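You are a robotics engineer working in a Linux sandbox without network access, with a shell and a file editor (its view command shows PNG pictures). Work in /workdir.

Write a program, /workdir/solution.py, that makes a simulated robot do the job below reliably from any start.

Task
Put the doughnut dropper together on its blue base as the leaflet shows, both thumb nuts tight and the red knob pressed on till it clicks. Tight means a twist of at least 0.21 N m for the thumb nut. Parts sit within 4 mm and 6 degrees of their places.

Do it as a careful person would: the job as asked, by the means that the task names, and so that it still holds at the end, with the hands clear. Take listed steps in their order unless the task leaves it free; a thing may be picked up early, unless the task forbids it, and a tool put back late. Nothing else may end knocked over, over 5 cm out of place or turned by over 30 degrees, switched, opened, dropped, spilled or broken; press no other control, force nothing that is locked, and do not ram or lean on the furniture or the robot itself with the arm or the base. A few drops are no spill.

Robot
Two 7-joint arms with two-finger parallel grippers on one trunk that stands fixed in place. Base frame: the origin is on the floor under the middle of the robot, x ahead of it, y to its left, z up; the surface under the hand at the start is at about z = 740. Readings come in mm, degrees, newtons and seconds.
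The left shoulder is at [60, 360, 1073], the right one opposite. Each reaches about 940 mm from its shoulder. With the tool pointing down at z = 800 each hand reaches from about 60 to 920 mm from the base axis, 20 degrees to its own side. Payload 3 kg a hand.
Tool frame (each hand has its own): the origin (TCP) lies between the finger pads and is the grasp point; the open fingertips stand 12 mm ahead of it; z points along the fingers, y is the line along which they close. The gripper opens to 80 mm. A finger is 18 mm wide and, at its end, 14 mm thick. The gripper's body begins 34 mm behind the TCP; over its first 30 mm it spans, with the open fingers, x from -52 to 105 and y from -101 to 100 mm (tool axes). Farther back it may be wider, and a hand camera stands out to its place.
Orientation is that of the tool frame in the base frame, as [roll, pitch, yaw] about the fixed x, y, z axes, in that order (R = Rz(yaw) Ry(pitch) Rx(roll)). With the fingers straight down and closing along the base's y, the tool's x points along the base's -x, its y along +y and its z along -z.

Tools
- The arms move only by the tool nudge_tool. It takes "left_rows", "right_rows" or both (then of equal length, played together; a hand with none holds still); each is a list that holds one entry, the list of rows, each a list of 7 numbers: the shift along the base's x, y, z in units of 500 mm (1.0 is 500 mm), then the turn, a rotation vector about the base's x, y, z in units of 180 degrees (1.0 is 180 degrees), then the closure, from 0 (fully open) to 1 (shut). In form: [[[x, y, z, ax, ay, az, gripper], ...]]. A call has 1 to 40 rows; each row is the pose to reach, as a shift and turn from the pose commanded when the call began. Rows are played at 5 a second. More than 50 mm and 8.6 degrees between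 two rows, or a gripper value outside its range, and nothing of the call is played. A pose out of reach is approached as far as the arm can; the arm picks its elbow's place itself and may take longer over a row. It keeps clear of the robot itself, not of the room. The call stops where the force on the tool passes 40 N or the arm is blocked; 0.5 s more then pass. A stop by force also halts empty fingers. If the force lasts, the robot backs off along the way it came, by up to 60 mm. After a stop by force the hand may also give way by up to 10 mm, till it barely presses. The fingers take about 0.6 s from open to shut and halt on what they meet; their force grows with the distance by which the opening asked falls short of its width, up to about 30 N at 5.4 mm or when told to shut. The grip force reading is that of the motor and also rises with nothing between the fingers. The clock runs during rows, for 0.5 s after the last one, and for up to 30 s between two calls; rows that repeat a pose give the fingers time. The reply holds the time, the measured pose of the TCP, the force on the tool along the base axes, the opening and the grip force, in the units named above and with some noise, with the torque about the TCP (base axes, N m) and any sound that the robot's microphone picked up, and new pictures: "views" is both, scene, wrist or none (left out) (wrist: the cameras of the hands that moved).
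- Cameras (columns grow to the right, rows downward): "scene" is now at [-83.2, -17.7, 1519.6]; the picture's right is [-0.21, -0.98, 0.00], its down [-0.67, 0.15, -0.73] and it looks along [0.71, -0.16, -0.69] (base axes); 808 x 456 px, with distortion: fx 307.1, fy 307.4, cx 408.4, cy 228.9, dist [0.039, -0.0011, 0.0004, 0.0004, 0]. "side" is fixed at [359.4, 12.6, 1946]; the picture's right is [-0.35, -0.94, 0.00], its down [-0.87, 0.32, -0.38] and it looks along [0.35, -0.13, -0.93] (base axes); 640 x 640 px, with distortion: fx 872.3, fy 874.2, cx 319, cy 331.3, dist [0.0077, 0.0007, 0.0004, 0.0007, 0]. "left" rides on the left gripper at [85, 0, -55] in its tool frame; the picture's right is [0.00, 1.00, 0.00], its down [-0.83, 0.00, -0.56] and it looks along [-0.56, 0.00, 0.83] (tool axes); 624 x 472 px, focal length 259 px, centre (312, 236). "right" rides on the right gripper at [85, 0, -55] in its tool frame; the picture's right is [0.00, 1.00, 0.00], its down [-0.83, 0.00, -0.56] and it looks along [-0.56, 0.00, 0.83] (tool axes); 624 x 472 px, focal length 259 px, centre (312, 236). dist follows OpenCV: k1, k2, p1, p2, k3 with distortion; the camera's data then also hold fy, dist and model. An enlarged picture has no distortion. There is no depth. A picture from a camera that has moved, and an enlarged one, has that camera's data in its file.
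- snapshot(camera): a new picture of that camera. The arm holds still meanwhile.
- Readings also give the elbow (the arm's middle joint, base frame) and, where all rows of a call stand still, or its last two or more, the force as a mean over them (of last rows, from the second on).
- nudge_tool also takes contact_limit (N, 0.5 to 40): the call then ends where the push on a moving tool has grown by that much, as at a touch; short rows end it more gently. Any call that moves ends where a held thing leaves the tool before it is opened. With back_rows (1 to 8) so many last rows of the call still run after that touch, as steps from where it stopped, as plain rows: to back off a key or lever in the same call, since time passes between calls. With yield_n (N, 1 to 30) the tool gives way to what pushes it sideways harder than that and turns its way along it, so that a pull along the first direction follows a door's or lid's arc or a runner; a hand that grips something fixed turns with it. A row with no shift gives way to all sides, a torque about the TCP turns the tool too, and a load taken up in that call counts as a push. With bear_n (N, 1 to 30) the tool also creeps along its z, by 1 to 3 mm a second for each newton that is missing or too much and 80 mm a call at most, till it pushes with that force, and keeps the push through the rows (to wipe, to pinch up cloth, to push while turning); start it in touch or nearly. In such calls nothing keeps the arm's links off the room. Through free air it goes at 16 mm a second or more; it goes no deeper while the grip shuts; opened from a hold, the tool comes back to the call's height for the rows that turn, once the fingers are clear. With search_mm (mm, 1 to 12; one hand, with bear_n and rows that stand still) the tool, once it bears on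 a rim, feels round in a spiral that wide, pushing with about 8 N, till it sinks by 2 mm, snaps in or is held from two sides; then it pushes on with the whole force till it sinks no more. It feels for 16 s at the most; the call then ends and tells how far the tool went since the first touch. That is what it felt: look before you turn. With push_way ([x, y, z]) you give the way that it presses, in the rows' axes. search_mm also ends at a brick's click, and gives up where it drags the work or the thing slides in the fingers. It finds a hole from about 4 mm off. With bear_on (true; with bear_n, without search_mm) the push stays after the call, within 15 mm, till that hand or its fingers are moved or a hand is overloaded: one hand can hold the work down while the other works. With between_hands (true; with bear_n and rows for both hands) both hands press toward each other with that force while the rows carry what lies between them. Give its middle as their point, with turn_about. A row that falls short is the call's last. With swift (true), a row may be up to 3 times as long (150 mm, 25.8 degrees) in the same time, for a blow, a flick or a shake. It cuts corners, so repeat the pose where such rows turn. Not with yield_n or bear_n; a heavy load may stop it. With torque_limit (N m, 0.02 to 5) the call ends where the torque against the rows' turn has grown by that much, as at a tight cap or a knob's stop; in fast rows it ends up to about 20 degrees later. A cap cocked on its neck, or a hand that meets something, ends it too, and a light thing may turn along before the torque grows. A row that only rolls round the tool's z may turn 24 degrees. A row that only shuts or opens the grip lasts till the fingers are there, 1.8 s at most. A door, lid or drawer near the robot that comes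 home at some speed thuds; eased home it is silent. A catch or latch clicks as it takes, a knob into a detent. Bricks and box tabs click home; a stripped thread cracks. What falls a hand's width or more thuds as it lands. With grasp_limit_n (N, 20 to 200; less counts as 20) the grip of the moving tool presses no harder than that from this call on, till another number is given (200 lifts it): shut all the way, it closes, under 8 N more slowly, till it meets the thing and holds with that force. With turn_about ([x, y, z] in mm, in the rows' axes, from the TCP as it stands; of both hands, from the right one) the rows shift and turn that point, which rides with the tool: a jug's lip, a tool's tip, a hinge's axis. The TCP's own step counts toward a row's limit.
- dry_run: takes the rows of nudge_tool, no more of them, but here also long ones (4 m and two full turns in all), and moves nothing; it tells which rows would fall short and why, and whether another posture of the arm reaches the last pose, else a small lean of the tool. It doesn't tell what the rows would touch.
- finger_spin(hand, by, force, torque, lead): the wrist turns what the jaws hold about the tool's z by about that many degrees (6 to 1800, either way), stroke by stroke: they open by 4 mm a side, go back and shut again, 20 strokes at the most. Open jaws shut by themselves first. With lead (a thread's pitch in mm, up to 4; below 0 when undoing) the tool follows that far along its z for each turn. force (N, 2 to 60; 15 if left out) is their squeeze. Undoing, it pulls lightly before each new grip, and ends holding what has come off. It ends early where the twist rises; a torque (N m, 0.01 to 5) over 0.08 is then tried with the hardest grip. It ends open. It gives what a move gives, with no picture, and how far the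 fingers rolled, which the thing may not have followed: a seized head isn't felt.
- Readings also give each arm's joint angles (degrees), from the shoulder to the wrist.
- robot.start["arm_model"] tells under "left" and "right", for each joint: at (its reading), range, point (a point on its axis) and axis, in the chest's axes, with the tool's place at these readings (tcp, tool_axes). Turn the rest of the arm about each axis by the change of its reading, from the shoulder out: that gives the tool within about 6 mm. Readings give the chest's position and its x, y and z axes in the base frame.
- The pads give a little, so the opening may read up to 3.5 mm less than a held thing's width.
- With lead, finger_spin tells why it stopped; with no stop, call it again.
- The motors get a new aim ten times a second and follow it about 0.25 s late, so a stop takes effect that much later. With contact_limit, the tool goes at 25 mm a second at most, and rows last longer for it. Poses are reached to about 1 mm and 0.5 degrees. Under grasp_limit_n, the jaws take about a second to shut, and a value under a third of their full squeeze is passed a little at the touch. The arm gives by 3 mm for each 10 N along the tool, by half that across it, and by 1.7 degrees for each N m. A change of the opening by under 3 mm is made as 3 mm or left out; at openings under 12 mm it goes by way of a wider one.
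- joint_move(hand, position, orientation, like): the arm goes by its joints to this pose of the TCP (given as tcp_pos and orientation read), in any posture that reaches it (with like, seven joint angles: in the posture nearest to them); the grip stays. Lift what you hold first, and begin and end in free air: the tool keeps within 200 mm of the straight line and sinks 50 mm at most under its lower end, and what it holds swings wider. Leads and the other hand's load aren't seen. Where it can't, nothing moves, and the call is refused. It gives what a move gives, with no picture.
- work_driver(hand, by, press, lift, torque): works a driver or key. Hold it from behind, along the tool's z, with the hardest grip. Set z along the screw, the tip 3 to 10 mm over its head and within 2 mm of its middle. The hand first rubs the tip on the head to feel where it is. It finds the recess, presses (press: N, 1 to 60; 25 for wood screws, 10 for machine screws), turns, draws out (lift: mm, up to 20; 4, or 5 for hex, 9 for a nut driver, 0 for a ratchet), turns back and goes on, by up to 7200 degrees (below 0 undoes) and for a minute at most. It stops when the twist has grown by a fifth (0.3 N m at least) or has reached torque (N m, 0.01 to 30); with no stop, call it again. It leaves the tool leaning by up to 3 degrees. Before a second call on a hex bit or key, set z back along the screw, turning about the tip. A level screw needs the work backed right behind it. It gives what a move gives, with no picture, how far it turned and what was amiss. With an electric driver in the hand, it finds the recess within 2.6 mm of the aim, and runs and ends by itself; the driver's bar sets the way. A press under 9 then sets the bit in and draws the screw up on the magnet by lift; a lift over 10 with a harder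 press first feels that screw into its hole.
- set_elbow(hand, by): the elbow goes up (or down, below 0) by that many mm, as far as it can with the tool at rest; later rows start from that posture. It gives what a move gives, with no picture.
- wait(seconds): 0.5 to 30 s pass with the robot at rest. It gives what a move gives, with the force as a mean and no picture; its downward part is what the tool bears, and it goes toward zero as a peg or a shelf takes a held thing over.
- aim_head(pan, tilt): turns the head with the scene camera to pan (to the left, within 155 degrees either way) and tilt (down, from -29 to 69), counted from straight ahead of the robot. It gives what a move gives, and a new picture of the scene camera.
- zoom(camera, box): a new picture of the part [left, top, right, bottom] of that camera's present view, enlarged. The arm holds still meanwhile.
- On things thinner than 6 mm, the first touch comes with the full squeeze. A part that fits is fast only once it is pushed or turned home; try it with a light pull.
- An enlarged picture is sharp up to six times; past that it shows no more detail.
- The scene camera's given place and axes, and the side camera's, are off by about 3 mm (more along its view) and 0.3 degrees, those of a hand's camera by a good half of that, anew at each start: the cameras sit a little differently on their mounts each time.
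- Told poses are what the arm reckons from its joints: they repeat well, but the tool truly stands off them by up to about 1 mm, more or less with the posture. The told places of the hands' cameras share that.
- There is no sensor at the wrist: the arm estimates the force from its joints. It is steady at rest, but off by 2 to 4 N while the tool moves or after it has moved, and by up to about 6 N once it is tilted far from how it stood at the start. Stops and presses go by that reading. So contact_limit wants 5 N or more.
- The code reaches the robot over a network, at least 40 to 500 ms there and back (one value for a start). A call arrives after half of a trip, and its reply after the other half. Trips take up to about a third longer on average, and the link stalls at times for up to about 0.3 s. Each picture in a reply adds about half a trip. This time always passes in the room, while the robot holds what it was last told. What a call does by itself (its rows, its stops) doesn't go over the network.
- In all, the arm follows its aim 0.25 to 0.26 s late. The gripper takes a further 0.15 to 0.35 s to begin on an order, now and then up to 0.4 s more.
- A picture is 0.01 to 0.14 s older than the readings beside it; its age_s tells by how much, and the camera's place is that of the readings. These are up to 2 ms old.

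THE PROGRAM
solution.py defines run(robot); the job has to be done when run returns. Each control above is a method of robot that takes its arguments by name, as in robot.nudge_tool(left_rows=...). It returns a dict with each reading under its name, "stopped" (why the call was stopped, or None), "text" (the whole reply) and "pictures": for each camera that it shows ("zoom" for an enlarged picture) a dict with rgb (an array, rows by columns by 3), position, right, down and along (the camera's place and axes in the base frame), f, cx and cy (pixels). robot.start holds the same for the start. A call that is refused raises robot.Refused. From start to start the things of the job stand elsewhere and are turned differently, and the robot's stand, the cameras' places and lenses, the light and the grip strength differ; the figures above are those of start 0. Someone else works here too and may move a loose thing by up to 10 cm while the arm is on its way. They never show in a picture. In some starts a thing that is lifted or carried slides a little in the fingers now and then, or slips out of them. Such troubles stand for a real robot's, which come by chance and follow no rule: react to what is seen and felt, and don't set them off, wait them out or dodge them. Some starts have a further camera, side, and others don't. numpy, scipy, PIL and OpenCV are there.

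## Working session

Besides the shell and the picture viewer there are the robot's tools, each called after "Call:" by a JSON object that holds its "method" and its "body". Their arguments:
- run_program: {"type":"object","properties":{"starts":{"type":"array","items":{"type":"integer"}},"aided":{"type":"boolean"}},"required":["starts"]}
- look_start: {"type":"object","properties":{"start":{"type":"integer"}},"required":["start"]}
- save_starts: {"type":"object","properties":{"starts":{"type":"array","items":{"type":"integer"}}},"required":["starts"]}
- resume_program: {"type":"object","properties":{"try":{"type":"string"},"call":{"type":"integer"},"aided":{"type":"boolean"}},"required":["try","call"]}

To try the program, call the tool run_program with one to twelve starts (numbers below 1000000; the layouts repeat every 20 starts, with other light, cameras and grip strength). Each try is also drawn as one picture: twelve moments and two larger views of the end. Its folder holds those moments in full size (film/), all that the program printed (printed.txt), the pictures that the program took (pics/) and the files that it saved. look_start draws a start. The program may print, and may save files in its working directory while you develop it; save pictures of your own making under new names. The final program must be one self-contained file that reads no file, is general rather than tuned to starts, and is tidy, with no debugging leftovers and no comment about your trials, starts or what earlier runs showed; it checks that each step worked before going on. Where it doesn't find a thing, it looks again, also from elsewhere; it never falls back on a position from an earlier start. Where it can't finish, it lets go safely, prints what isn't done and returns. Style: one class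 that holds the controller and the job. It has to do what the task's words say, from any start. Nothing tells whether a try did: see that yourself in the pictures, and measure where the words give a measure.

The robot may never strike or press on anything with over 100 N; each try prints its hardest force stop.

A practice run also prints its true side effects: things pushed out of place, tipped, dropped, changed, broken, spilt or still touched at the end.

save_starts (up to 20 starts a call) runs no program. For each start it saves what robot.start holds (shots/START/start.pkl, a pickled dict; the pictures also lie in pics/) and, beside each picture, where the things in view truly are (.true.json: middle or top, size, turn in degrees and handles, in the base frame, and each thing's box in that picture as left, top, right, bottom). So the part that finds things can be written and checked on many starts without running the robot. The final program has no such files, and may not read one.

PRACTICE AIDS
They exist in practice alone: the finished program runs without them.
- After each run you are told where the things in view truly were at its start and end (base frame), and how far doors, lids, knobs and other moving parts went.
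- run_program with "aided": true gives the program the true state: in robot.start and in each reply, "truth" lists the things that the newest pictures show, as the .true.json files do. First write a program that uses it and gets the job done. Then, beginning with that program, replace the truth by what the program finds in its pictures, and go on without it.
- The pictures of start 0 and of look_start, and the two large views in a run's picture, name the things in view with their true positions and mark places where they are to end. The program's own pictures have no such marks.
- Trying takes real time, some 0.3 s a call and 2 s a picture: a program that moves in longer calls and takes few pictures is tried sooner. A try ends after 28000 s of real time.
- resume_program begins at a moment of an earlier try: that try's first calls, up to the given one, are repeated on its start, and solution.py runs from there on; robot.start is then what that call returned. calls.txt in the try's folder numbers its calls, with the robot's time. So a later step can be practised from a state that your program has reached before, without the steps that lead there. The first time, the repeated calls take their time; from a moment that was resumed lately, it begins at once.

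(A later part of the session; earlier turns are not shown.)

```bash
cd /workdir; sed -n 380,740p src/e_job.py
```

```text
            if support > SEEN:
                self.base.pose = pose
                return view
        raise RuntimeError("the blue base is nowhere to be seen")

    def measure_base(self):
        """Measures the base, height and all, with a hand."""
        views = self.views_of(self.base, 230, 30)
        pose = self.measure(self.base, views, 25, 2.5, spread(3, 1.5)[:, None] * UP, [5, 5, 5, 0, 0, 3])
        if pose is None:
            raise RuntimeError("the hand doesn't see the base where the head did")
        self.base.pose = pose

    def board_view(self):
        for hand in HANDS:
            self.park(hand)
        return self.picture("scene", box_around(carry(self.board.pose, BOARD.skin), 50))

    def sighting(self, part, view, places, tilts):
        """The likeliest pose of a part that rests at one of the places, and its support.

        places(step) gives them at a spacing."""
        step = float(np.clip(part.shape.radius / 12, 3, 5))
        places, poses = places(step), resting_poses(part.shape, tilts)
        if part.shape is BRIDGE:
            poses += [shift(z=REST_HEIGHT) @ pose for pose in poses]
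        poses = search(part, view, places[in_picture(view, places)], step, poses)
        spin = 0 if part.shape.is_round and not any(tilts) else 4
        poses = poses[:1 if part.shape is LEANING_ROD else 6]
        return best_fit(part, poses, [view], self.scene(), [5, 5, 1, 0, 0, spin], reach=3)

    def find_board(self, view):
        """Finds the board under the base. Its size in the view tells better than the base's how far away both are."""
        eye, foot = view.camera[:3, 3], self.base.pose[:3, 3]
        places = foot + lattice(spread(200, 7), spread(250, 7), [0])
        poses = search(self.board, view, places, 7, [turn(z=angle) for angle in spread(45, 1.5)])
        pose, support = best_fit(self.board, poses[:3], [view], [self.base], [15, 15, 15, 0, 0, 4], reach=12)
        if support < SEEN:
            raise RuntimeError("the board can't be made out")
        self.board.pose = pose
        self.base.pose[:3, 3] = eye + (foot - eye) * (pose[2, 3] - eye[2]) / (foot[2] - eye[2])

    def find_kit(self):
        """Finds the base, the board and the parts that stand on it, and sets the head's view right by the base."""
        for hand in HANDS:
            self.park(hand)
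        self.find_board(self.find_base())
        view = self.beyond_known(self.board_view())
        for part in sorted(self.lost, key=lambda part: -part.shape.radius):
            pose, support = self.sighting(part, view, self.places_on_board, [0])
            if support > SEEN:
                self.note(part, pose)
                holders = [thing(part.shape.holder, pose)] if part.shape.holder else []
                self.holders += holders
                view = explain(view, [part, *holders], self.scene())
        seen = self.base.pose
        self.measure_base()
        error = (seen - self.base.pose)[:3, 3]
        for item in [self.board, *self.scene(self.base)]:
            item.pose = shift(*-error) @ item.pose
        self.head_error += error
        self.board.pose[2, 3] = self.base.pose[2, 3]
        self.table = self.base.pose[2, 3] - BOARD_THICKNESS

    def places_on_board(self, step):
        return self.floor(carry(self.board.pose, lattice(spread(180, step), spread(380, step), [0])))

    def places_around(self, spot, step):
        """Places near a spot: on the floor, and again on top of whatever stands there."""
        places = self.floor(spot + lattice(spread(170, step), spread(170, step), [0]))
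        rises = lift_needed(self.terrain(), places[:, None], 2)
        return np.vstack([places, (places + rises[:, None] * UP)[rises > 8]])

    def leads(self, part):
        """Poses near which a lost part may be: under its last place, and wherever something like it is seen."""
        spots = list(carry(self.board.pose, lattice([-420, -140, 140], [-320, 0, 320], [0])))
        if part.pose is not None:
            last = middle_of(part)
            spots = sorted([self.floor(last[None])[0], *spots], key=lambda spot: length((spot - last)[:2]))
            step = LEAFLET[len(self.base.riders)]
            in_line = step.shape is part.shape and length((self.seat_pose(step)[:3, 3] - last)[:2]) < 15
            yield from [self.seat_pose(step)] * int(in_line) + [self.fallen(part, part.pose)]
        for spot, by_hand in [(spot, way) for group in (spots[:1], spots[1:]) for way in (0, 1) for spot in group]:
            patch = thing(PATCH, shift(*spot))
            for hand in () if by_hand else HANDS:
                self.park(hand)
            camera = self.stand_to_see(patch, HANDS, 340) if by_hand else "scene"
            if camera:
                view = self.beyond_known(self.picture_of(camera, patch, 40 + part.shape.radius))
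                for shape in [part.shape] + [LEANING_ROD] * (part.shape is PLUNGER and spot is spots[0]):
                    places = partial(self.places_around, spot)
                    pose, support = self.sighting(thing(shape, part.pose), view, places, shape.tilts)
                    if support > SEEN / 2:
                        yield pose

    def inspect(self, part, lead):
        """Tells from a close look whether a part lies near a pose, however it is turned, and notes where."""
        shape, hint = part.shape, part.pose
        self.note(part, lead)
        views = [self.beyond_known(view, part) for view in self.views_of(part, 150 + shape.radius, 30)]
        step = float(np.clip(shape.radius / 12, 2, 5))
        angle = np.degrees(2.2 * step / shape.radius)
        if shape.is_round:
            turns = lattice(spread(180, angle), spread(180, angle), [0])
            turns = turns[length(turns) < (95 if shape.reversible else 181)]
        else:
            turns = lattice(spread(32, angle), spread(32, angle), spread(90 if 10 < tilt(lead) < 85 else 32, angle))
        pose = self.measure(part, views, 20 + step, step, turns @ lead[:3, :3].T, [5, 5, 5, 8, 8, 8])
        part.pose = hint if pose is None else pose
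        if pose is None:
            self.lose(part)
        return pose is not None

    def survey(self):
        """Looks over the board, and searches for whatever isn't where it was. A part that only perches on top
        of the others may have been knocked off."""
        view, last = self.board_view(), LEAFLET[max(len(self.base.riders) - 1, 0)]
        doubtful = last.shape is HOPPER or (last.shape is KNOB and not self.clicked)
        if doubtful:
            self.disown()
        if self.refind(self.base, view, 4) is None:
            self.find_base()
            self.measure_base()
        for part in self.loose:
            if self.refind(part, view, 5) is None:
                self.lose(part)
        if doubtful:
            self.adopt(last)
        self.find_lost()

    def find_lost(self):
        for part in self.lost:
            if not any(self.inspect(part, lead) for lead in self.leads(part)):
                print(f"The {part.shape.name} is nowhere to be seen.")

    def follow_base(self, hand):
        """Measures the base and what is built on it again, from where the hand is."""
        self.base.pose[2, 3] = self.board.pose[2, 3]
        pose = self.refind(self.base, self.picture_of(hand, self.base, 15), 10, rise=0.3)
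        if pose is None:
            raise RuntimeError("the base isn't where it was")
        self.base.pose = pose

    def refit(self, hand, part, others, play):
        """The pose of a part on the base that may be off by play mm along each axis, or None if it isn't seen there."""
        view = self.picture_of(hand, part, 12)
        shifts = lattice(*[spread(span, 1) for span in play])
        poses = track(part, [view], others, shifts, 1, spread(0 if part.shape.is_round else 24, 2)[:, None] * UP)
        pose, support = best_fit(part, poses[:3], [view], others, [*np.divide(play, 3), 1, 1, 2])
        return pose if support > SEEN else None

    def follow_rider(self, hand, rider, play=(5, 5, 0.9)):
        """Measures a mounted part again; tells whether it is seen."""
        others = [thing(BASE, self.base.pose, without(self.base.riders, rider)), *self.scene(self.base)]
        pose = self.refit(hand, moved(rider, self.base.pose @ rider.pose), others, play)
        if pose is not None:
            rider.pose = np.linalg.inv(self.base.pose) @ pose
        return pose is not None

    def follow_held(self):
        """Looks how the part now sits between the fingers, and tells by how many degrees it has turned there."""
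        hand, part = self.held.hand, self.held.part
        tool = self.tool(hand)
        part.pose = tool @ self.held.pose
        axes, pivot, fits = tool[:3, :3], tool[:3, 3], []
        for swing, step, margin in ((16, 1, 12), (100, 2, 2 * part.shape.radius)):
            view = self.picture_of(hand, part, margin)
            del view.blockers[1:]
            shifts = lattice(spread(10 * step, step), spread(2, step), spread(10 * step, step)) @ axes.T
            angles = lattice(spread(swing, 2 * step), spread(0 if part.shape.is_round else 24, 3 * step))
            turns = [turn_between(np.eye(4), turn(*pitch * axes[:, 1]) @ turn(*spin * part.pose[:3, 2]))
                     for pitch, spin in angles]
            poses = track(part, [view], self.scene(), shifts, step, turns, pivot)
            fits.append(best_fit(part, poses[:4], [view], self.scene(), [3, 0.7, 3, 2, 4, 2],
                                 reach=2.5 * step, axes=axes, pivot=pivot))
            if fits[0][1] > 1.35 * SEEN:
                break
        pose, support = max(fits, key=lambda result: result[1])
        if support < SEEN:
            raise RuntimeError("it can't be made out between the fingers")
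        self.held.pose = np.linalg.inv(tool) @ pose
        return length(turn_between(part.pose, pose))

    # ---- choosing grips

    def room_for(self, tools, tips, own, terrain, slack):
        """How far each tool pose is best lifted, by slack mm at the most, and what its lack of room costs.

        tips holds the points of each pose's fingers, and own is the height map of the part that they grip."""
        body, tips = (np.stack([carry(tools, points), carry(tools @ BACK, points)]) for points in (BODY.skin, tips))

        def lift(body_margin, tip_margin, tip_gap):
            return np.maximum(lift_needed(terrain, body, body_margin) + body_margin - 2,
                              lift_needed(terrain, tips, tip_margin) + tip_gap).max(0)

        roomy, tight, bare = lift(12, 6, 0.5), lift(5, 2, 0.5), lift(3, 0, -1.2)
        lifts = np.where(tight < slack, np.maximum(tight, 0), 0)
        costs = 0.7 * (roomy > lifts) + 4 * (tight > lifts) + (lifts > 0) * (1.5 + lifts / 12)
        costs[(bare > lifts) | self.overreach(body).any((0, 2))] = np.inf
        costs[np.maximum(lift_needed(own, body[1], 2), lift_needed(own, tips[1], 2)) >= 0] = np.inf
        return lifts, costs

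    def arm_costs(self, hand, tools, rises, terrain):
        """How awkward it is for an arm to reach each of the tool poses and to rise from there."""
        low, high = (posture(self.arms[hand], poses) for poses in (tools, raised(tools, rises)))
        blocked = (lift_needed(terrain, low.line, 55) > -55) | self.trespasses(hand, low.line)
        return np.where(blocked | (np.maximum(low.short, high.short) > 1), np.inf, np.maximum(low.strain, high.strain))

    def ways(self, shape, pose, terrain, grips, rise=45, slack=0):
        """For each hand (rows) and grip, the least awkward way of holding a part at a pose and rising from there.

        The part may be turned by its symmetries, and held up to slack mm higher. Gives costs, lifts and its poses."""
        size = len(HANDS), len(grips)
        best = Record(costs=np.full(size, np.inf), lifts=np.zeros(size), poses=np.zeros((*size, 4, 4)))
        level = pose[:3, :3].T @ UP
        if shape.is_round and abs(level[2]) < 0.999:
            pose = pose @ turn(z=np.degrees(np.arctan2(level[1], level[0])))
        parts = pose @ shape.symmetries
        tools = parts @ np.array([grip.pose for grip in grips])[:, None]
        above = lift_needed(terrain, carry(tools, BODY_CORNERS), 0) < slack
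        which, spin = np.nonzero(above & (tilt(tools @ DOWN) < 76))
        if not len(which):
            return best
        tools, tips = tools[which, spin], np.array([fingers(grip.opening).skin for grip in grips])[which]
        lifts, costs = self.room_for(tools, tips, height_map([thing(shape, pose)], None, 0), terrain, slack)
        costs += (tilt(tools @ DOWN) / 30) ** 2
        for failed in self.failed_grips:
            alike = (tools[:, :3, 2] @ failed[:3, 2] > 0.95) & (tools[:, :3, 0] @ failed[:3, 0] > 0.9)
            costs += 4 * (alike & (length((tools - failed)[:, :3, 3]) < 20))
        tools, which, spin, lifts, costs = (values[costs < np.inf] for values in (tools, which, spin, lifts, costs))
        for row, hand in enumerate(HANDS if len(costs) else ()):
            totals = costs + self.arm_costs(hand, raised(tools, lifts), np.maximum(rise - lifts, 0), terrain)
            for k in np.argsort(-totals):
                best.costs[row, which[k]], best.lifts[row, which[k]] = totals[k], lifts[k]
                best.poses[row, which[k]] = raised(parts[spin[k]], lifts[k])
        return best

    def seat_pose(self, step):
        pose = self.base.pose @ shift(0, step.y, step.height)
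        if step.host:
            host = self.rider(step.host)
            pose[:2, 3] = carry(self.base.pose @ host.pose, UP * host.shape.skin[:, 2].max())[:2]
        return pose

    def sits(self, part, step):
        """Whether a part's pose is that of its seat."""
        seats = self.seat_pose(step) @ part.shape.symmetries
        gap = middle_of(part) - carry(seats[0], part.shape.middle)
        axes = [2] if part.shape.is_round else [1, 2]
        agreement = (seats[:, :3, axes] * part.pose[:3, axes]).sum(1).min(1).max()
        return length(gap[:2]) < 3.3 and abs(gap[2]) < 3.5 and agreement > np.cos(np.radians(3.5))

    def rider(self, shape):
        return next(rider for rider in self.base.riders if rider.shape is shape)

    def free_spots(self, part, count):
        """Roomy places on the board, or on the table just before it, that are near to both arms."""
        bare = height_map([], self.board, self.table)[0]
        taken = cv2.dilate((self.terrain(part)[0] > bare).astype(np.uint8), np.ones((5, 5), np.uint8))
        room = cv2.distanceTransform(1 - taken, cv2.DIST_L2, 3)
        width = part.shape.radius
        local = np.vstack([lattice(spread(150 - width, 15), spread(330 - width, 15), [0]),
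                           lattice([-200 - width], spread(300, 15), [0])])
        places = carry(self.board.pose, local)
        far = np.max([length((places - arm.points[0])[:, :2]) for arm in self.arms.values()], 0)
        spare = room[map_cells(places)] - width
        merit = np.minimum(spare, 110) - 0.4 * np.maximum(far - 700, 0) - 25 * (local[:, 0] < -160)
        merit[spare < 20] = -np.inf
        spots = []
        while len(spots) < count and merit.max() > -np.inf:
            spots.append(places[merit.argmax()])
            merit[length(places - spots[-1]) < 90] = -np.inf
        return self.floor(np.array(spots).reshape(-1, 3))

    def ways_into(self, step, terrain, grips):
        return self.ways(step.shape, self.seat_pose(step), terrain, grips, step.entry - step.height + HOVER, step.slack)

    def stages(self, part, step):
        """Ways for a part to rest on free spots, the best first, each with the cost of going on to its seat."""
        shape, terrain = part.shape, self.terrain(part)
        tilts = [angle for angle in shape.tilts if angle < 100 or not step]
        rests = resting_poses(shape, tilts, 0.8 * max(shape.radius, 30))
        poses = [shift(*spot) @ rest for spot in self.free_spots(part, 3) for rest in rests]
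        values = np.array([tilt(pose) / 30 for pose in poses])
        if step and poses:
            ways = [self.ways(shape, pose, terrain, shape.grips, slack=LET_FALL) for pose in poses]
            puts = np.array([way.costs for way in ways])
            takes = np.where([way.lifts > 0 for way in ways], np.inf, puts + [grip.cost for grip in shape.grips])
            onward = SEAT_WEIGHT * self.ways_into(step, terrain, shape.grips).costs
            for _ in range(3):
                values = (takes + onward).min((1, 2)) + STAGE_COST
                onward = np.minimum(onward, (puts + values[:, None, None]).min(0))
        return [(values[k], poses[k]) for k in np.argsort(values)]

    def plan(self, part, step):
        """Chooses the hand and the grip that bring a part to its seat, or else to a better place to take it from.

        A part that is held keeps its hand and grip. Without a step it is only to be put down."""
        shape, terrain = part.shape, self.terrain(part)
        if self.held:
            grips = [Record(pose=np.linalg.inv(self.held.pose), opening=self.held.opening)]
            takes = np.array([[0 if self.holding(hand) else np.inf] for hand in HANDS])
            starts = np.tile(part.pose, (len(HANDS), 1, 1, 1))
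        else:
            ways = self.ways(shape, part.pose, terrain, shape.grips)
            usable = np.flatnonzero(ways.costs.min(0) < np.inf)
            if not len(usable):
                raise RuntimeError("no hand can get at it")
            grips, starts = [shape.grips[k] for k in usable], ways.poses[:, usable]
            takes = ways.costs[:, usable] + [grip.cost for grip in grips]

        def choice(ways, weight, value, final):
            totals = takes + weight * ways.costs + value
            index = np.unravel_index(totals.argmin(), totals.shape)
            return Record(cost=totals[index], hand=HANDS[index[0]], grip=grips[index[1]],
                          start=starts[index], end=ways.poses[index], lift=ways.lifts[index], final=final)

        best = choice(self.ways_into(step, terrain, grips), SEAT_WEIGHT, 0, True) if step else Record(cost=np.inf)
        if best.cost > takes.min() + 2 * STAGE_COST:
            key = id(part), id(step)
            self.routes[key] = self.routes.get(key) or self.stages(part, step)
            for value, pose in self.routes[key]:
                if takes.min() + value < best.cost:
                    option = choice(self.ways(shape, pose, terrain, grips, slack=LET_FALL), 1, value, False)
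                    best = min(best, option, key=lambda entry: entry.cost)
        if best.cost == np.inf:
            raise RuntimeError("no hand can bring it on from where it is")
        return best

    # ---- handling

    def take(self, part, step):
        """Looks at a part from close by and picks it up."""
        plan = self.plan(part, step)
        for _ in range(3):
            hand = plan.hand
            self.stand_over(hand, plan.start @ plan.grip.pose)
            pose = self.refind(part, self.picture_of(hand, part, 22), 16)
            if pose is None:
                self.lose(part)
                raise RuntimeError("it isn't where it was")
            part.pose = pose
            plan = self.plan(part, step)
            if plan.hand == hand:
                break
        hand, grip = plan.hand, plan.grip
        self.use(hand)
        try:
            self.reach_for(hand, plan.start @ grip.pose, grip.opening)
            self.set_fingers(hand, 0)
            if not -4.5 < self.opening(hand) - grip.width < 2.5 or self.opening(hand) < 1:
                self.let_go(hand, grip.opening)
                raise RuntimeError("the fingers didn't close on it as they should")
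        except RuntimeError:
            self.failed_grips.append(plan.start @ grip.pose)
            self.lose(part)
            raise
        inside = np.linalg.inv(self.tool(hand)) @ plan.start
        inside[1, 3] = np.linalg.inv(grip.pose)[1, 3]
        self.held = Record(hand=hand, part=part, pose=inside, opening=grip.opening)
        self.loose, self.clicked = without(self.loose, part), False
```

```bash
cd /workdir; sed -n 740,1040p src/e_job.py
```

```text
        self.loose, self.clicked = without(self.loose, part), False
        if 35 < tilt(part.pose) < 145:
            self.draw_out()
        for _ in range(5):
            self.move(hand, [shift(z=45) @ self.tool(hand)], pace=15, settle=0)
            if self.follow_held() < 8:
                break

    def draw_out(self):
        """Draws the held part sideways, by the least way, from under whatever stands over it."""
        hand, terrain = self.held.hand, self.terrain()
        points = carry(self.tool(hand), self.bulk(hand))
        if lift_needed(terrain, points, 0) > 25:
            shifts = lattice(spread(100, 10), spread(100, 10), [4])
            clear = shifts[lift_needed(terrain, points + shifts[:, None], 5) < 15]
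            if len(clear):
                self.feel(hand, shift(*clear[length(clear).argmin()]) @ self.tool(hand), 3, limit=12)

    def reach_for(self, hand, goal, opening):
        """Brings the open fingers gently around what they are to grip."""
        self.closure[hand] = 1 - opening / 80
        near = goal @ BACK
        self.travel(hand, shift(z=self.headroom(hand, near, self.terrain())) @ near)
        if not (self.feel(hand, near, 2) and self.feel(hand, goal, 2.5)):
            self.move(hand, [self.tool(hand) @ BACK], pace=12)
            raise RuntimeError("something is in the hand's way")

    def let_go(self, hand, opening):
        """Opens the fingers and draws them back; what they held lies loose from then on."""
        if self.holding(hand):
            self.note(self.held.part, self.tool(hand) @ self.held.pose)
            self.held = None
        self.set_fingers(hand, opening)
        self.move(hand, [self.tool(hand) @ BACK], pace=12, settle=0)

    def tool_for(self, pose):
        """The tool's pose that puts the held part at a pose."""
        return pose @ np.linalg.inv(self.held.pose)

    def bring(self, step):
        """Carries the held part to over its next place, and plans anew if it turns in the fingers on the way.

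        To a seat it goes low over the free ground before the base, not high over the other parts."""
        for _ in range(4):
            plan = self.plan(self.held.part, step)
            hand, goal = plan.hand, self.tool_for(shift(z=25) @ plan.end)
            if plan.final:
                goal = self.tool_for(raised(plan.end, step.entry + HOVER - step.height - plan.lift))
            if plan.final and length((goal - self.tool(hand))[:2, 3]) > 100:
                berth = 85 + length(step.shape.skin[:, :2]).max()
                self.travel_over(hand, shift(*-berth * self.base.pose[:3, 0] - 300 * UP) @ goal, 20)
            self.travel(hand, goal)
            if self.follow_held() < 8:
                return plan
        raise RuntimeError("it keeps turning in the fingers")

    def set_down(self, pose):
        """Lowers the held part onto a free spot, and looks how it has come to rest."""
        hand, part = self.held.hand, self.held.part
        self.feel(hand, self.tool_for(shift(z=-1) @ pose), 5, limit=6)
        self.move(hand, [shift(z=2) @ self.tool(hand)], settle=0)
        self.let_go(hand, self.held.opening)
        if not self.inspect(part, self.fallen(part, pose)):
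            raise RuntimeError("it didn't stay where it was put")

    def line_up(self, step):
        """Measures the held part and its seat from close by."""
        hand = self.held.hand
        if step.shape is BRIDGE:
            over = self.tool(hand)
            self.move(hand, [over @ shift(y=45)], pace=15)
            self.follow_base(hand)
            self.move(hand, [over], pace=15)
        else:
            self.follow_base(hand)
        if step.host is PLUNGER:
            self.follow_rider(hand, self.rider(PLUNGER))
        if step.y or step.host is PLUNGER:
            mouth = carry(self.seat_pose(step), UP * (step.entry - step.height))
            view = self.picture(hand, box_around(mouth[None], 14))
            freedom = 0.7, 0.7, 0.2, 0, 0, 0
            self.base.pose = fit(self.base, [view], self.scene(self.base), freedom, reach=1, pivot=mouth)[0]
        self.follow_held()

    def insert(self, step, plan):
        """Lowers the held part into its seat and looks how it sits."""
        hand, part = self.held.hand, self.held.part
        spin = np.linalg.inv(raised(self.seat_pose(step), plan.lift)) @ plan.end

        def tool_at(height, x=0.0, y=0.0):
            return self.tool_for(shift(x, y, height - step.height) @ self.seat_pose(step) @ spin)

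        for aside in 1.2 * np.array([(0, 0), (0, 0), (1, 0), (-1, 0), (0, 1), (0, -1)]):
            self.line_up(step)
            self.go_exactly(hand, tool_at(step.entry + 4, *aside))
            depth = step.height + (plan.lift or -3)
            if self.feel(hand, tool_at(depth, *aside), 8 if step.shape is KNOB else 5.5):
                break
            self.move(hand, [shift(z=(tool_at(step.entry + HOVER) - self.tool(hand))[2, 3]) @ self.tool(hand)], pace=15)
        else:
            if step.host and step.host is self.base.riders[-1].shape:
                self.disown()
            raise RuntimeError("it doesn't go into its place")
        self.let_go(hand, min(self.held.opening, self.opening(hand) + 14))
        part.pose = self.seat_pose(step) @ spin
        self.stand_over(hand, self.tool(hand), 45)
        pose = self.refit(hand, part, self.scene(part), (3, 3, 3))
        if pose is None or not self.sits(moved(part, pose), step):
            self.lose(part)
            raise RuntimeError("it doesn't seem to sit right")
        part.pose = pose

    def approach(self, rider, grip, play=(5, 5, 0.9)):
        """Measures a mounted part from over a grip on it. Returns the hand, and the tool's pose for that grip."""
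        def upright():
            return self.base.pose @ shift(*rider.pose[:3, 3])

        ways = self.ways(rider.shape, upright(), self.terrain(), [grip])
        if ways.costs.min() == np.inf:
            raise RuntimeError("no hand can get at it")
        row = ways.costs.argmin()
        hand, grip_pose = HANDS[row], np.linalg.inv(upright()) @ ways.poses[row, 0] @ grip.pose
        self.stand_over(hand, upright() @ grip_pose)
        self.follow_base(hand)
        if not self.follow_rider(hand, rider, play):
            raise RuntimeError("it isn't to be seen in its place")
        return hand, upright() @ grip_pose

    # ---- the job

    def prepare(self):
        for hand in HANDS:
            self.calibrate(hand)
        self.find_kit()
        self.find_lost()

    def build(self, count):
        """Mounts parts in the leaflet's order till there are so many on the base."""
        for step in LEAFLET[len(self.base.riders):count]:
            self.mount(step)

    def can_grip(self, part, *removed):
        return self.ways(part.shape, part.pose, self.terrain(part, *removed), part.shape.grips).costs.min() < np.inf

    def make_way(self, part):
        """Moves away a loose part that keeps the hands from this one."""
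        others = without(self.loose, part)
        others.sort(key=lambda other: length(middle_of(other) - middle_of(part)) - other.shape.radius)
        for count, other in enumerate(others[:4], 1):
            if self.can_grip(part, *others[:count]):
                self.take(other, None)
                self.set_down(self.bring(None).end)
                self.routes.clear()
                return
        self.lose(part)
        raise RuntimeError("no hand can get at it")

    def mount(self, step):
        """Brings a part to its seat, by way of other places if need be, and makes it a rider of the base."""
        self.routes.clear()
        parts = sorted((part for part in self.loose if part.shape is step.shape),
                       key=lambda part: length(middle_of(part) - self.seat_pose(step)[:3, 3]))
        if not parts:
            raise RuntimeError("it hasn't been found")
        for _ in range(8):
            if self.adopt(step):
                return
            part = next(filter(self.can_grip, parts), None)
            if part is None:
                self.make_way(parts[0])
            else:
                self.take(part, step)
                plan = self.bring(step)
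                if plan.final:
                    self.insert(step, plan)
                else:
                    self.set_down(plan.end)
        raise RuntimeError("it can't be brought to its place")

    def spin(self, hand, **arguments):
        """Turns a nut on. Tells how far the fingers rolled, and whether the twist rose to what was asked."""
        reply = self.call("finger_spin", hand=hand, lead=THREAD_PITCH, **arguments)
        rolled = re.search(r"rolled: *-?([\d.]+)", reply["text"])
        return float(rolled[1]) if rolled else 0.0, "rose to the torque" in str(reply["stopped"])

    def tighten(self, step):
        """Runs the last nut down to the bridge, then turns it with the hardest grip till it has resisted thrice."""
        nut, resisted = self.base.riders[-1], 0
        for _ in range(6):
            nut.pose = shift(0, step.y, nut.pose[2, 3])
            hand, goal = self.approach(nut, NUT_TURNING, (0.9, 0.9, 4))
            self.reach_for(hand, goal, NUT_TURNING.opening)
            to_go = 360 * (nut.pose[2, 3] - NUT_SEATED) / THREAD_PITCH
            if to_go > 270:
                nut.pose[2, 3] -= THREAD_PITCH * self.spin(hand, by=min(to_go, 1800), torque=TWISTS[-1])[0] / 360
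            for twist in TWISTS if to_go <= 270 else ():
                if resisted < 3:
                    resisted += self.spin(hand, by=150, force=60, torque=twist)[1]
            self.let_go(hand, NUT_TURNING.opening)
            if resisted == 3:
                return
        raise RuntimeError("it doesn't get tight")

    def press(self):
        """Presses on the knob with the shut fingertips, harder each time, till it clicks."""
        self.build(len(LEAFLET))
        if self.clicked:
            return
        hand, goal = self.approach(self.rider(KNOB), KNOB_PRESSING)
        self.reach_for(hand, goal, 0)
        for limit in (16, 22, 28, 34):
            if not self.clicked:
                self.move(hand, [shift(z=-35) @ goal], pace=2, settle=0, contact_limit=limit)
                self.move(hand, [goal], pace=5, settle=0)
        if not self.clicked:
            raise RuntimeError("it didn't click")

    def straighten(self):
        """The plunger has play in the hopper. Brings it, by its knob, over the base's middle and along the bridge."""
        knob, plunger = self.rider(KNOB), self.rider(PLUNGER)
        for _ in range(5):
            knob.pose[2, 3] = LEAFLET[-1].height
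            hand, goal = self.approach(knob, KNOB_TAKING)
            if not self.follow_rider(hand, plunger):
                raise RuntimeError("it isn't to be seen in its place")
            skew = np.degrees(np.arctan(plunger.pose[1, 0] / plunger.pose[0, 0]))
            if length(knob.pose[:2, 3]) < 1.8 and abs(skew) < 2.5:
                return
            self.reach_for(hand, goal, KNOB_TAKING.opening)
            self.set_fingers(hand, 0)
            lean, tool = self.base.pose[:3, :2] @ knob.pose[:2, 3], self.tool(hand)
            self.move(hand, [shift(*-lean) @ turned(tool, -skew * UP, tool[:3, 3])], pace=1, contact_limit=12)
            knob.pose[:2, 3] = 0
            self.let_go(hand, KNOB_TAKING.opening)
        raise RuntimeError("it still leans")

    def tasks(self):
        yield "find the parts", self.prepare
        for count, step in enumerate(LEAFLET, 1):
            yield f"fit the {step.shape.name}", partial(self.build, count)
            if step.shape is NUT:
                yield "tighten the thumb nut", partial(self.tighten, step)
        yield "press the knob home", self.press
        yield "set the plunger straight", self.straighten
        yield "clear the hands", self.free_hands

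    def free_hands(self):
        """Puts down what is held, and takes both hands up and away."""
        for hand in HANDS:
            if not self.is_parked(hand):
                if not self.holding(hand) and self.opening(hand) > 1:
                    self.set_fingers(hand, self.opening(hand) + 14)
                rise = np.clip(self.headroom(hand, self.tool(hand), self.terrain()), 0, 150) + 30
                above = within_reach(self.arms[hand], shift(z=rise) @ self.tool(hand)[None])
                self.move(hand, above, pace=15, contact_limit=25)
        if self.held:
            hand, part = self.held.hand, self.held.part
            part.pose = self.tool(hand) @ self.held.pose
            try:
                spot = self.plan(part, None).end
                self.travel(hand, self.tool_for(shift(z=25) @ spot))
            except RuntimeError:
                if not self.held:
                    raise
                spot = self.fallen(part, self.tool(hand) @ self.held.pose)
            self.set_down(spot)
        for hand in HANDS:
            self.park(hand)

    def persist(self, name, task):
        """Does a task; after a trouble it frees the hands, looks at everything anew and begins again."""
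        for attempt in range(ATTEMPTS):
            try:
                if attempt:
                    self.free_hands()
                if attempt and task != self.prepare:
                    self.survey()
                task()
                return True
            except RuntimeError as trouble:
                print(f"Trouble in the task to {name}: {trouble}.")
        return False

    def run(self):
        tasks = list(self.tasks())
        while tasks and self.persist(*tasks[0]):
            del tasks[0]
        if tasks:
            with suppress(RuntimeError):
                self.free_hands()
        print("Not done: " + ", ".join(name for name, _ in tasks) if tasks else "The dropper is put together.")


def run(robot):
    Assembler(robot).run()
```

```bash
cd /workdir; cat src/b_kit.py; sed -n 1,100p src/a_geometry.py
```

```text
# ----------------------------------------------------------------------------------------- hand

DOWN = turn(y=180)
UP = np.array([0, 0, 1.0])
HANDS = ("right", "left")
CAMERA_MOUNT = shift(85, 0, -55) @ turn(y=-34.2) @ turn(z=90)
BODY = model(block((-22, 22), (-102, 102), (-60, -34)), block((-30, 30), (-104, 104), (-115, -60)),
             block((-52, -22), (-16, 16), (-82, -45)), block((30, 72), (-6, 6), (-98, -72)),
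             block((72, 108), (-14, 14), (-85, -66)), block((78, 96), (-14, 14), (-66, -50)), gap=10)
BODY_CORNERS = model(*BODY.solids, gap=300).skin
BACK = shift(z=-25)   # the last stretch to a grip goes along the fingers


@cache
def fingers(opening):
    """The two fingers in the tool's frame."""
    steps = [(9, (0, 14.5), (-7, 12)), (10, (7, 20.5), (-15, -7)), (10.5, (11, 26.5), (-35, -15))]
    return model(*[block((-half, half), side * (opening / 2 + np.array(ys)), zs)
                   for half, ys, zs in steps for side in (-1, 1)], gap=5)


def pad_edges(opening):
    """The edges of the dark finger pads that a hand's own camera sees sharply."""
    corners = [((8.6, 1, 9.25), (8.6, 8, 9.25)), ((8.6, 9.63, 7.9), (8.6, 9.63, -4.1)),
               ((6, 8.6, -5.6), (-8, 8.4, -5.6)), ((-9.4, 1, -5.33), (-9.4, 7.5, -5.33))]
    return model(wires([(np.array(ends) + [0, opening / 2, 0]) * [1, side, 1] for ends in corners for side in (-1, 1)]))


def pinches(frames, width, aheads=(5, 8), cost=0.0, spare=14, pitches=range(-170, 181, 10)):
    """Grips that pinch the origin of one of the frames along its y, with the tool pitched about that line.

    The pinch lies by one of aheads in front of the TCP. Frames and aheads come in the order of preference."""
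    return [Record(pose=frame @ DOWN @ turn(y=pitch) @ shift(z=-ahead), width=width, opening=min(width + spare, 80),
                   cost=cost + 0.2 * min(choice, 3) + 0.3 * depth + abs(pitch) / 200)
            for choice, frame in enumerate(frames) for depth, ahead in enumerate(aheads) for pitch in pitches]


def across(*heights, bearings=(0,), y=0):
    """Frames for pinching a part across its axis."""
    return [shift(0, y, height) @ turn(z=bearing) for height in heights for bearing in bearings]


def end_pinches(height, radius=0):
    """Grips on a round part by its two ends, at that distance from its axis."""
    frames = [shift(radius, 0, height / 2) @ turn(y=90) @ turn(z=bearing) for bearing in (90, 270)]
    return pinches(frames, height, (4, 8), cost=2, pitches=[0])


def astride(radius, height, slope=0):
    """Frames for pinching a vessel's wall, with one finger inside."""
    return [shift(0, radius, height) @ turn(x=-slope) @ turn(z=bearing) for bearing in (0, 180)]


def suits(grip, skin):
    """Whether the hand can slide into the grip and shut without meeting the part's skin elsewhere."""
    points = carry(np.linalg.inv(grip.pose), skin)
    passing = np.vstack([points + UP * back for back in (0, 12, 25)])
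    tests = (BODY, points, 4), (fingers(grip.width + 3), points, 0), (fingers(grip.opening), passing, 1)
    return all(solid.depth(probes).max() < -margin for part, probes, margin in tests for solid in part.solids)


# ------------------------------------------------------------------------------------------ kit
# A part's frame has its origin in the middle of the foot and z up; long parts lie along y.

def kind(name, colour, solids, tilts=(0,), grips=(), is_round=True, reversible=False, holder=()):
    """A kind of part. It rests at one of the tilts. A reversible one works either way up."""
    shape = model(*solids, name=name, colour=colour, tilts=tilts, is_round=is_round, reversible=reversible,
                  holder=holder and model(*holder))
    skin = some(shape.skin, 2000)
    shape.grips = [grip for grip in grips if suits(grip, skin)]
    spins = [turn(z=angle) for angle in range(0, 360, 15 if is_round else 180)]
    flips = [np.eye(4)] + [turned(np.eye(4), (0, 180, 0), shape.middle)] * reversible
    shape.symmetries = np.array([flip @ spin for flip in flips for spin in spins])
    return shape


def peg(height):
    return [lathe([(0, 0), (3.5, 0), (3.5, height), (0, height)])]


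TABLE_HEIGHT = 740
BOARD_THICKNESS = 12
PLATE_TOP = 15.4
POST_TOP = 111
POSTS = (-80, 80)
REST_HEIGHT = 14

BOARD = kind("board", "wood", [block((-160, 160), (-360, 360), (-BOARD_THICKNESS, 0), rounded=True)], is_round=False)
BASE = kind("base", "blue",
            [block((-54.4, 54.4), (-104.6, 104.6), (3, 13.3), rounded=True), tube(42, 38.9, PLATE_TOP, 19.9)]
            + [lathe([(0, PLATE_TOP), (4, PLATE_TOP), (4, POST_TOP - 2.5), (3, POST_TOP), (0, POST_TOP)], y)
               for y in POSTS],
            is_round=False)
PAN = kind("drip pan", "pale", [lathe([(0, 0), (35.8, 0), (43.1, 23.8), (40, 23.8), (33, 2.6), (0, 2.6)])],
           tilts=(0, 180), grips=pinches(astride(39.5, 17.5, 17), 3.5, (4, 8), spare=19))
SPACER = kind("spacer tube", "black", [tube(11, 4.5, 0, 70)], tilts=(0, 90),
              grips=pinches(across(61, 48, 35), 22) + end_pinches(70), reversible=True, holder=peg(20))
BRIDGE = kind("bridge plate", "pale",
              [tube(35, 25.5, 0, 8)] + [block((-14, 14), (side * 28, side * 95), (0, 8)) for side in (-1, 1)],
              grips=pinches(across(4, 6, bearings=(90,)), 70, (3, 7.5))
              + pinches(across(4, 6, bearings=(90,), y=50) + across(6, bearings=(90,), y=-50), 28, (7.5,), cost=2)
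              + pinches([turn(z=90) @ frame for frame in astride(29.4, 6)], 11.2, (7.5,), cost=2),
              is_round=False, reversible=True,
              holder=[block((-22, 22), (y - 4, y + 4), (-REST_HEIGHT, 0)) for y in (-60, 60)])
NUT = kind("thumb nut", "gold", [lathe([(4.3, 0), (9.2, 0), (9.2, 4.8), (14, 4.8), (14, 16), (4.3, 16)])],
           tilts=(0, 46, 90, 180), holder=peg(10),
           grips=pinches(across(10, 13.5, 7), 28) + end_pinches(16))
SLEEVE = kind("forming sleeve", "pale",
              [lathe([(18, 0), (25, 0), (25, 32.3), (29.5, 32.3), (29.5, 43.2), (23.1, 43.2), (21.9, 41.3),
                      (21.9, 30.1), (18, 30.1)])],
              tilts=(0, 82, 180),
              grips=pinches(across(38, 41, 35), 59, (7.5, 3)) + pinches(across(18, 6), 50, (5,), cost=1)
              + end_pinches(43.2, 22))
HOPPER = kind("batter hopper", "pale",
              [lathe([(18, 0), (21, 0), (21, 12), (27, 12), (27, 20), (55, 66), (55, 87), (51, 87), (51, 67),
                      (18, 13)])],
              tilts=(0, 63, 180), holder=[tube(29, 22, 0, 8)],
              grips=pinches(astride(53, 77), 4, (4,), spare=20) + pinches(across(15), 54, (7,), cost=1)
              + pinches(across(5), 42, (7,), cost=1))
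PLUNGER = kind("plunger", "pale",
               [lathe([(0, 0), (17.5, 0), (17.5, 8), (4, 8), (4, 20), (17.5, 20), (17.5, 28), (4, 28), (4, 124),
                       (0, 124)]),
                lathe([(0, 124), (7.1, 124), (7.1, 159.3), (9.5, 159.3), (9.5, 163.3), (4, 163.3), (4, 174.6),
                       (0, 174.6)]),
                block((-7.4, 7.4), (-63, 63), (119.2, 124.2))]
               + [block((-7.4, 7.4), (side * 57, side * 63), (110, 119.2)) for side in (-1, 1)],
               tilts=(0, 93), is_round=False, holder=[tube(25, 18.5, 0, 30)],
               grips=[grip for bearing in range(0, 180, 30)
                      for grip in pinches(across(161.3, bearings=[bearing]), 19, (0, 8))]
               + pinches(across(143, 138), 14.2, cost=0.5) + pinches(across(70, 45, 100), 8, cost=1)
               + pinches(across(24), 35, cost=2)
               + pinches(across(121.7, bearings=(90, 270), y=48) + across(117, bearings=(90, 270), y=60), 14.8, cost=3))
LEANING_ROD = kind("plunger without its crossbar", "pale", PLUNGER.solids[:2], tilts=(20, 35, 50, 65, 80))
KNOB = kind("knob", "red", [lathe([(0, 12), (4, 12), (4, 0), (9, 0), (16, 12), (16, 22), (9, 28), (0, 28)])],
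            tilts=(0, 60, 90, 140, 180), holder=peg(10),
            grips=pinches(across(17, 20, 14), 32, (2, 5, 8)) + end_pinches(28))


def seat(shape, height, entry, slack, y=0, host=None):
    """A part's place on the base. Its foot comes to the height, and begins to engage at the entry. It may
    be let go up to slack above its place. It sits in the host, or else on the base itself."""
    return Record(shape=shape, height=height, entry=entry, slack=slack, y=y, host=host)


NUT_SEATED = 93
THREAD_PITCH = 1.25
NUT_TURNING = Record(pose=shift(z=17.5) @ DOWN, opening=46)
KNOB_TAKING = Record(pose=shift(z=19) @ DOWN, opening=50)
KNOB_PRESSING = Record(pose=shift(z=44) @ DOWN, opening=0)
LEAFLET = [seat(PAN, PLATE_TOP, 20, 2),
           *[seat(SPACER, PLATE_TOP, POST_TOP, 50, y) for y in POSTS],
           seat(BRIDGE, 85, POST_TOP, 12),
           *[seat(NUT, 100, POST_TOP, 4, y) for y in POSTS],
           seat(SLEEVE, 60.6, 93, 22, host=BRIDGE),
           seat(HOPPER, 91.7, 104, 5, host=SLEEVE),
           seat(PLUNGER, 59.3, 110, 4, host=HOPPER),
           seat(KNOB, 222.6, 234, 3, host=PLUNGER)]
"""Puts the doughnut dropper together on its blue base, as the leaflet shows.

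Every part has a small solid model. Its outline is matched against the pictures, first by a search
and then by a fit, on the board as well as between the fingers. Grips and paths are chosen against
a height map of what has been seen. Lengths are in mm, angles in degrees, poses are 4 x 4 matrices.
"""
import re
from contextlib import suppress
from functools import cache, partial
from types import SimpleNamespace as Record

import cv2
import numpy as np
from scipy.spatial.transform import Rotation


# ---------------------------------------------------------------------------------------- poses

def shift(x=0.0, y=0.0, z=0.0):
    pose = np.eye(4)
    pose[:3, 3] = x, y, z
    return pose


def turn(x=0.0, y=0.0, z=0.0):
    """The turn by a rotation vector."""
    pose = np.eye(4)
    pose[:3, :3] = Rotation.from_rotvec([x, y, z], degrees=True).as_matrix()
    return pose


def turned(pose, vector, pivot):
    """The pose after a turn by a rotation vector about a point."""
    return shift(*pivot) @ turn(*vector) @ shift(*-np.asarray(pivot)) @ pose


def raised(poses, heights):
    return poses + np.multiply.outer(heights, shift(z=1) - np.eye(4))


def turn_between(start, end):
    return Rotation.from_matrix(end[:3, :3] @ start[:3, :3].T).as_rotvec(degrees=True)


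def carry(pose, points):
    """Points of a frame in the frame's parent; pose may also be a stack of poses."""
    points = np.asarray(points, float)
    if points.ndim == 1:
        return pose[..., :3, :3] @ points + pose[..., :3, 3]
    return points @ np.swapaxes(pose[..., :3, :3], -1, -2) + pose[..., None, :3, 3]


def length(vector):
    return np.linalg.norm(vector, axis=-1)


def tilt(pose):
    return np.degrees(np.arccos(np.clip(pose[..., 2, 2], -1, 1)))


def spaced(start, end, gap):
    """Evenly spread points between two ends."""
    start, end = np.asarray(start, float), np.asarray(end, float)
    count = max(1, int(round(length(end - start) / gap)))
    return start + (end - start) * (np.arange(count)[:, None] + 0.5) / count


def lattice(*axes):
    return np.stack(np.meshgrid(*axes, indexing="ij"), -1).reshape(-1, len(axes))


def spread(span, step):
    """Steps from -span to span that include zero."""
    count = int(span / step + 1e-6)
    return np.arange(-count, count + 1) * float(step)


def box_around(points, margin):
    return lattice(*zip(points.min(0) - margin, points.max(0) + margin))


def without(items, *unwanted):
    return [item for item in items if not any(item is other for other in unwanted)]


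def some(points, count):
    return points[np.random.default_rng(0).permutation(len(points))[:count]]


# --------------------------------------------------------------------------------------- solids
# A solid has depth(points), positive inside it; edges(eye, gap), the points and directions of the
# lines that it may show to an eye; and skin(gap), points all over its surface.

def lathe(profile, y=0.0):
    """A turned solid. The profile lists its (radius, height) corners anticlockwise."""
    corners = np.array(profile, float)
    sides = np.roll(corners, -1, 0) - corners
    normals = sides[:, ::-1] * [1, -1] / length(sides)[:, None]
    axis = np.array([0, y, 0.0])
    cell, low = 0.2, np.array([0, corners[:, 1].min() - 3])
```

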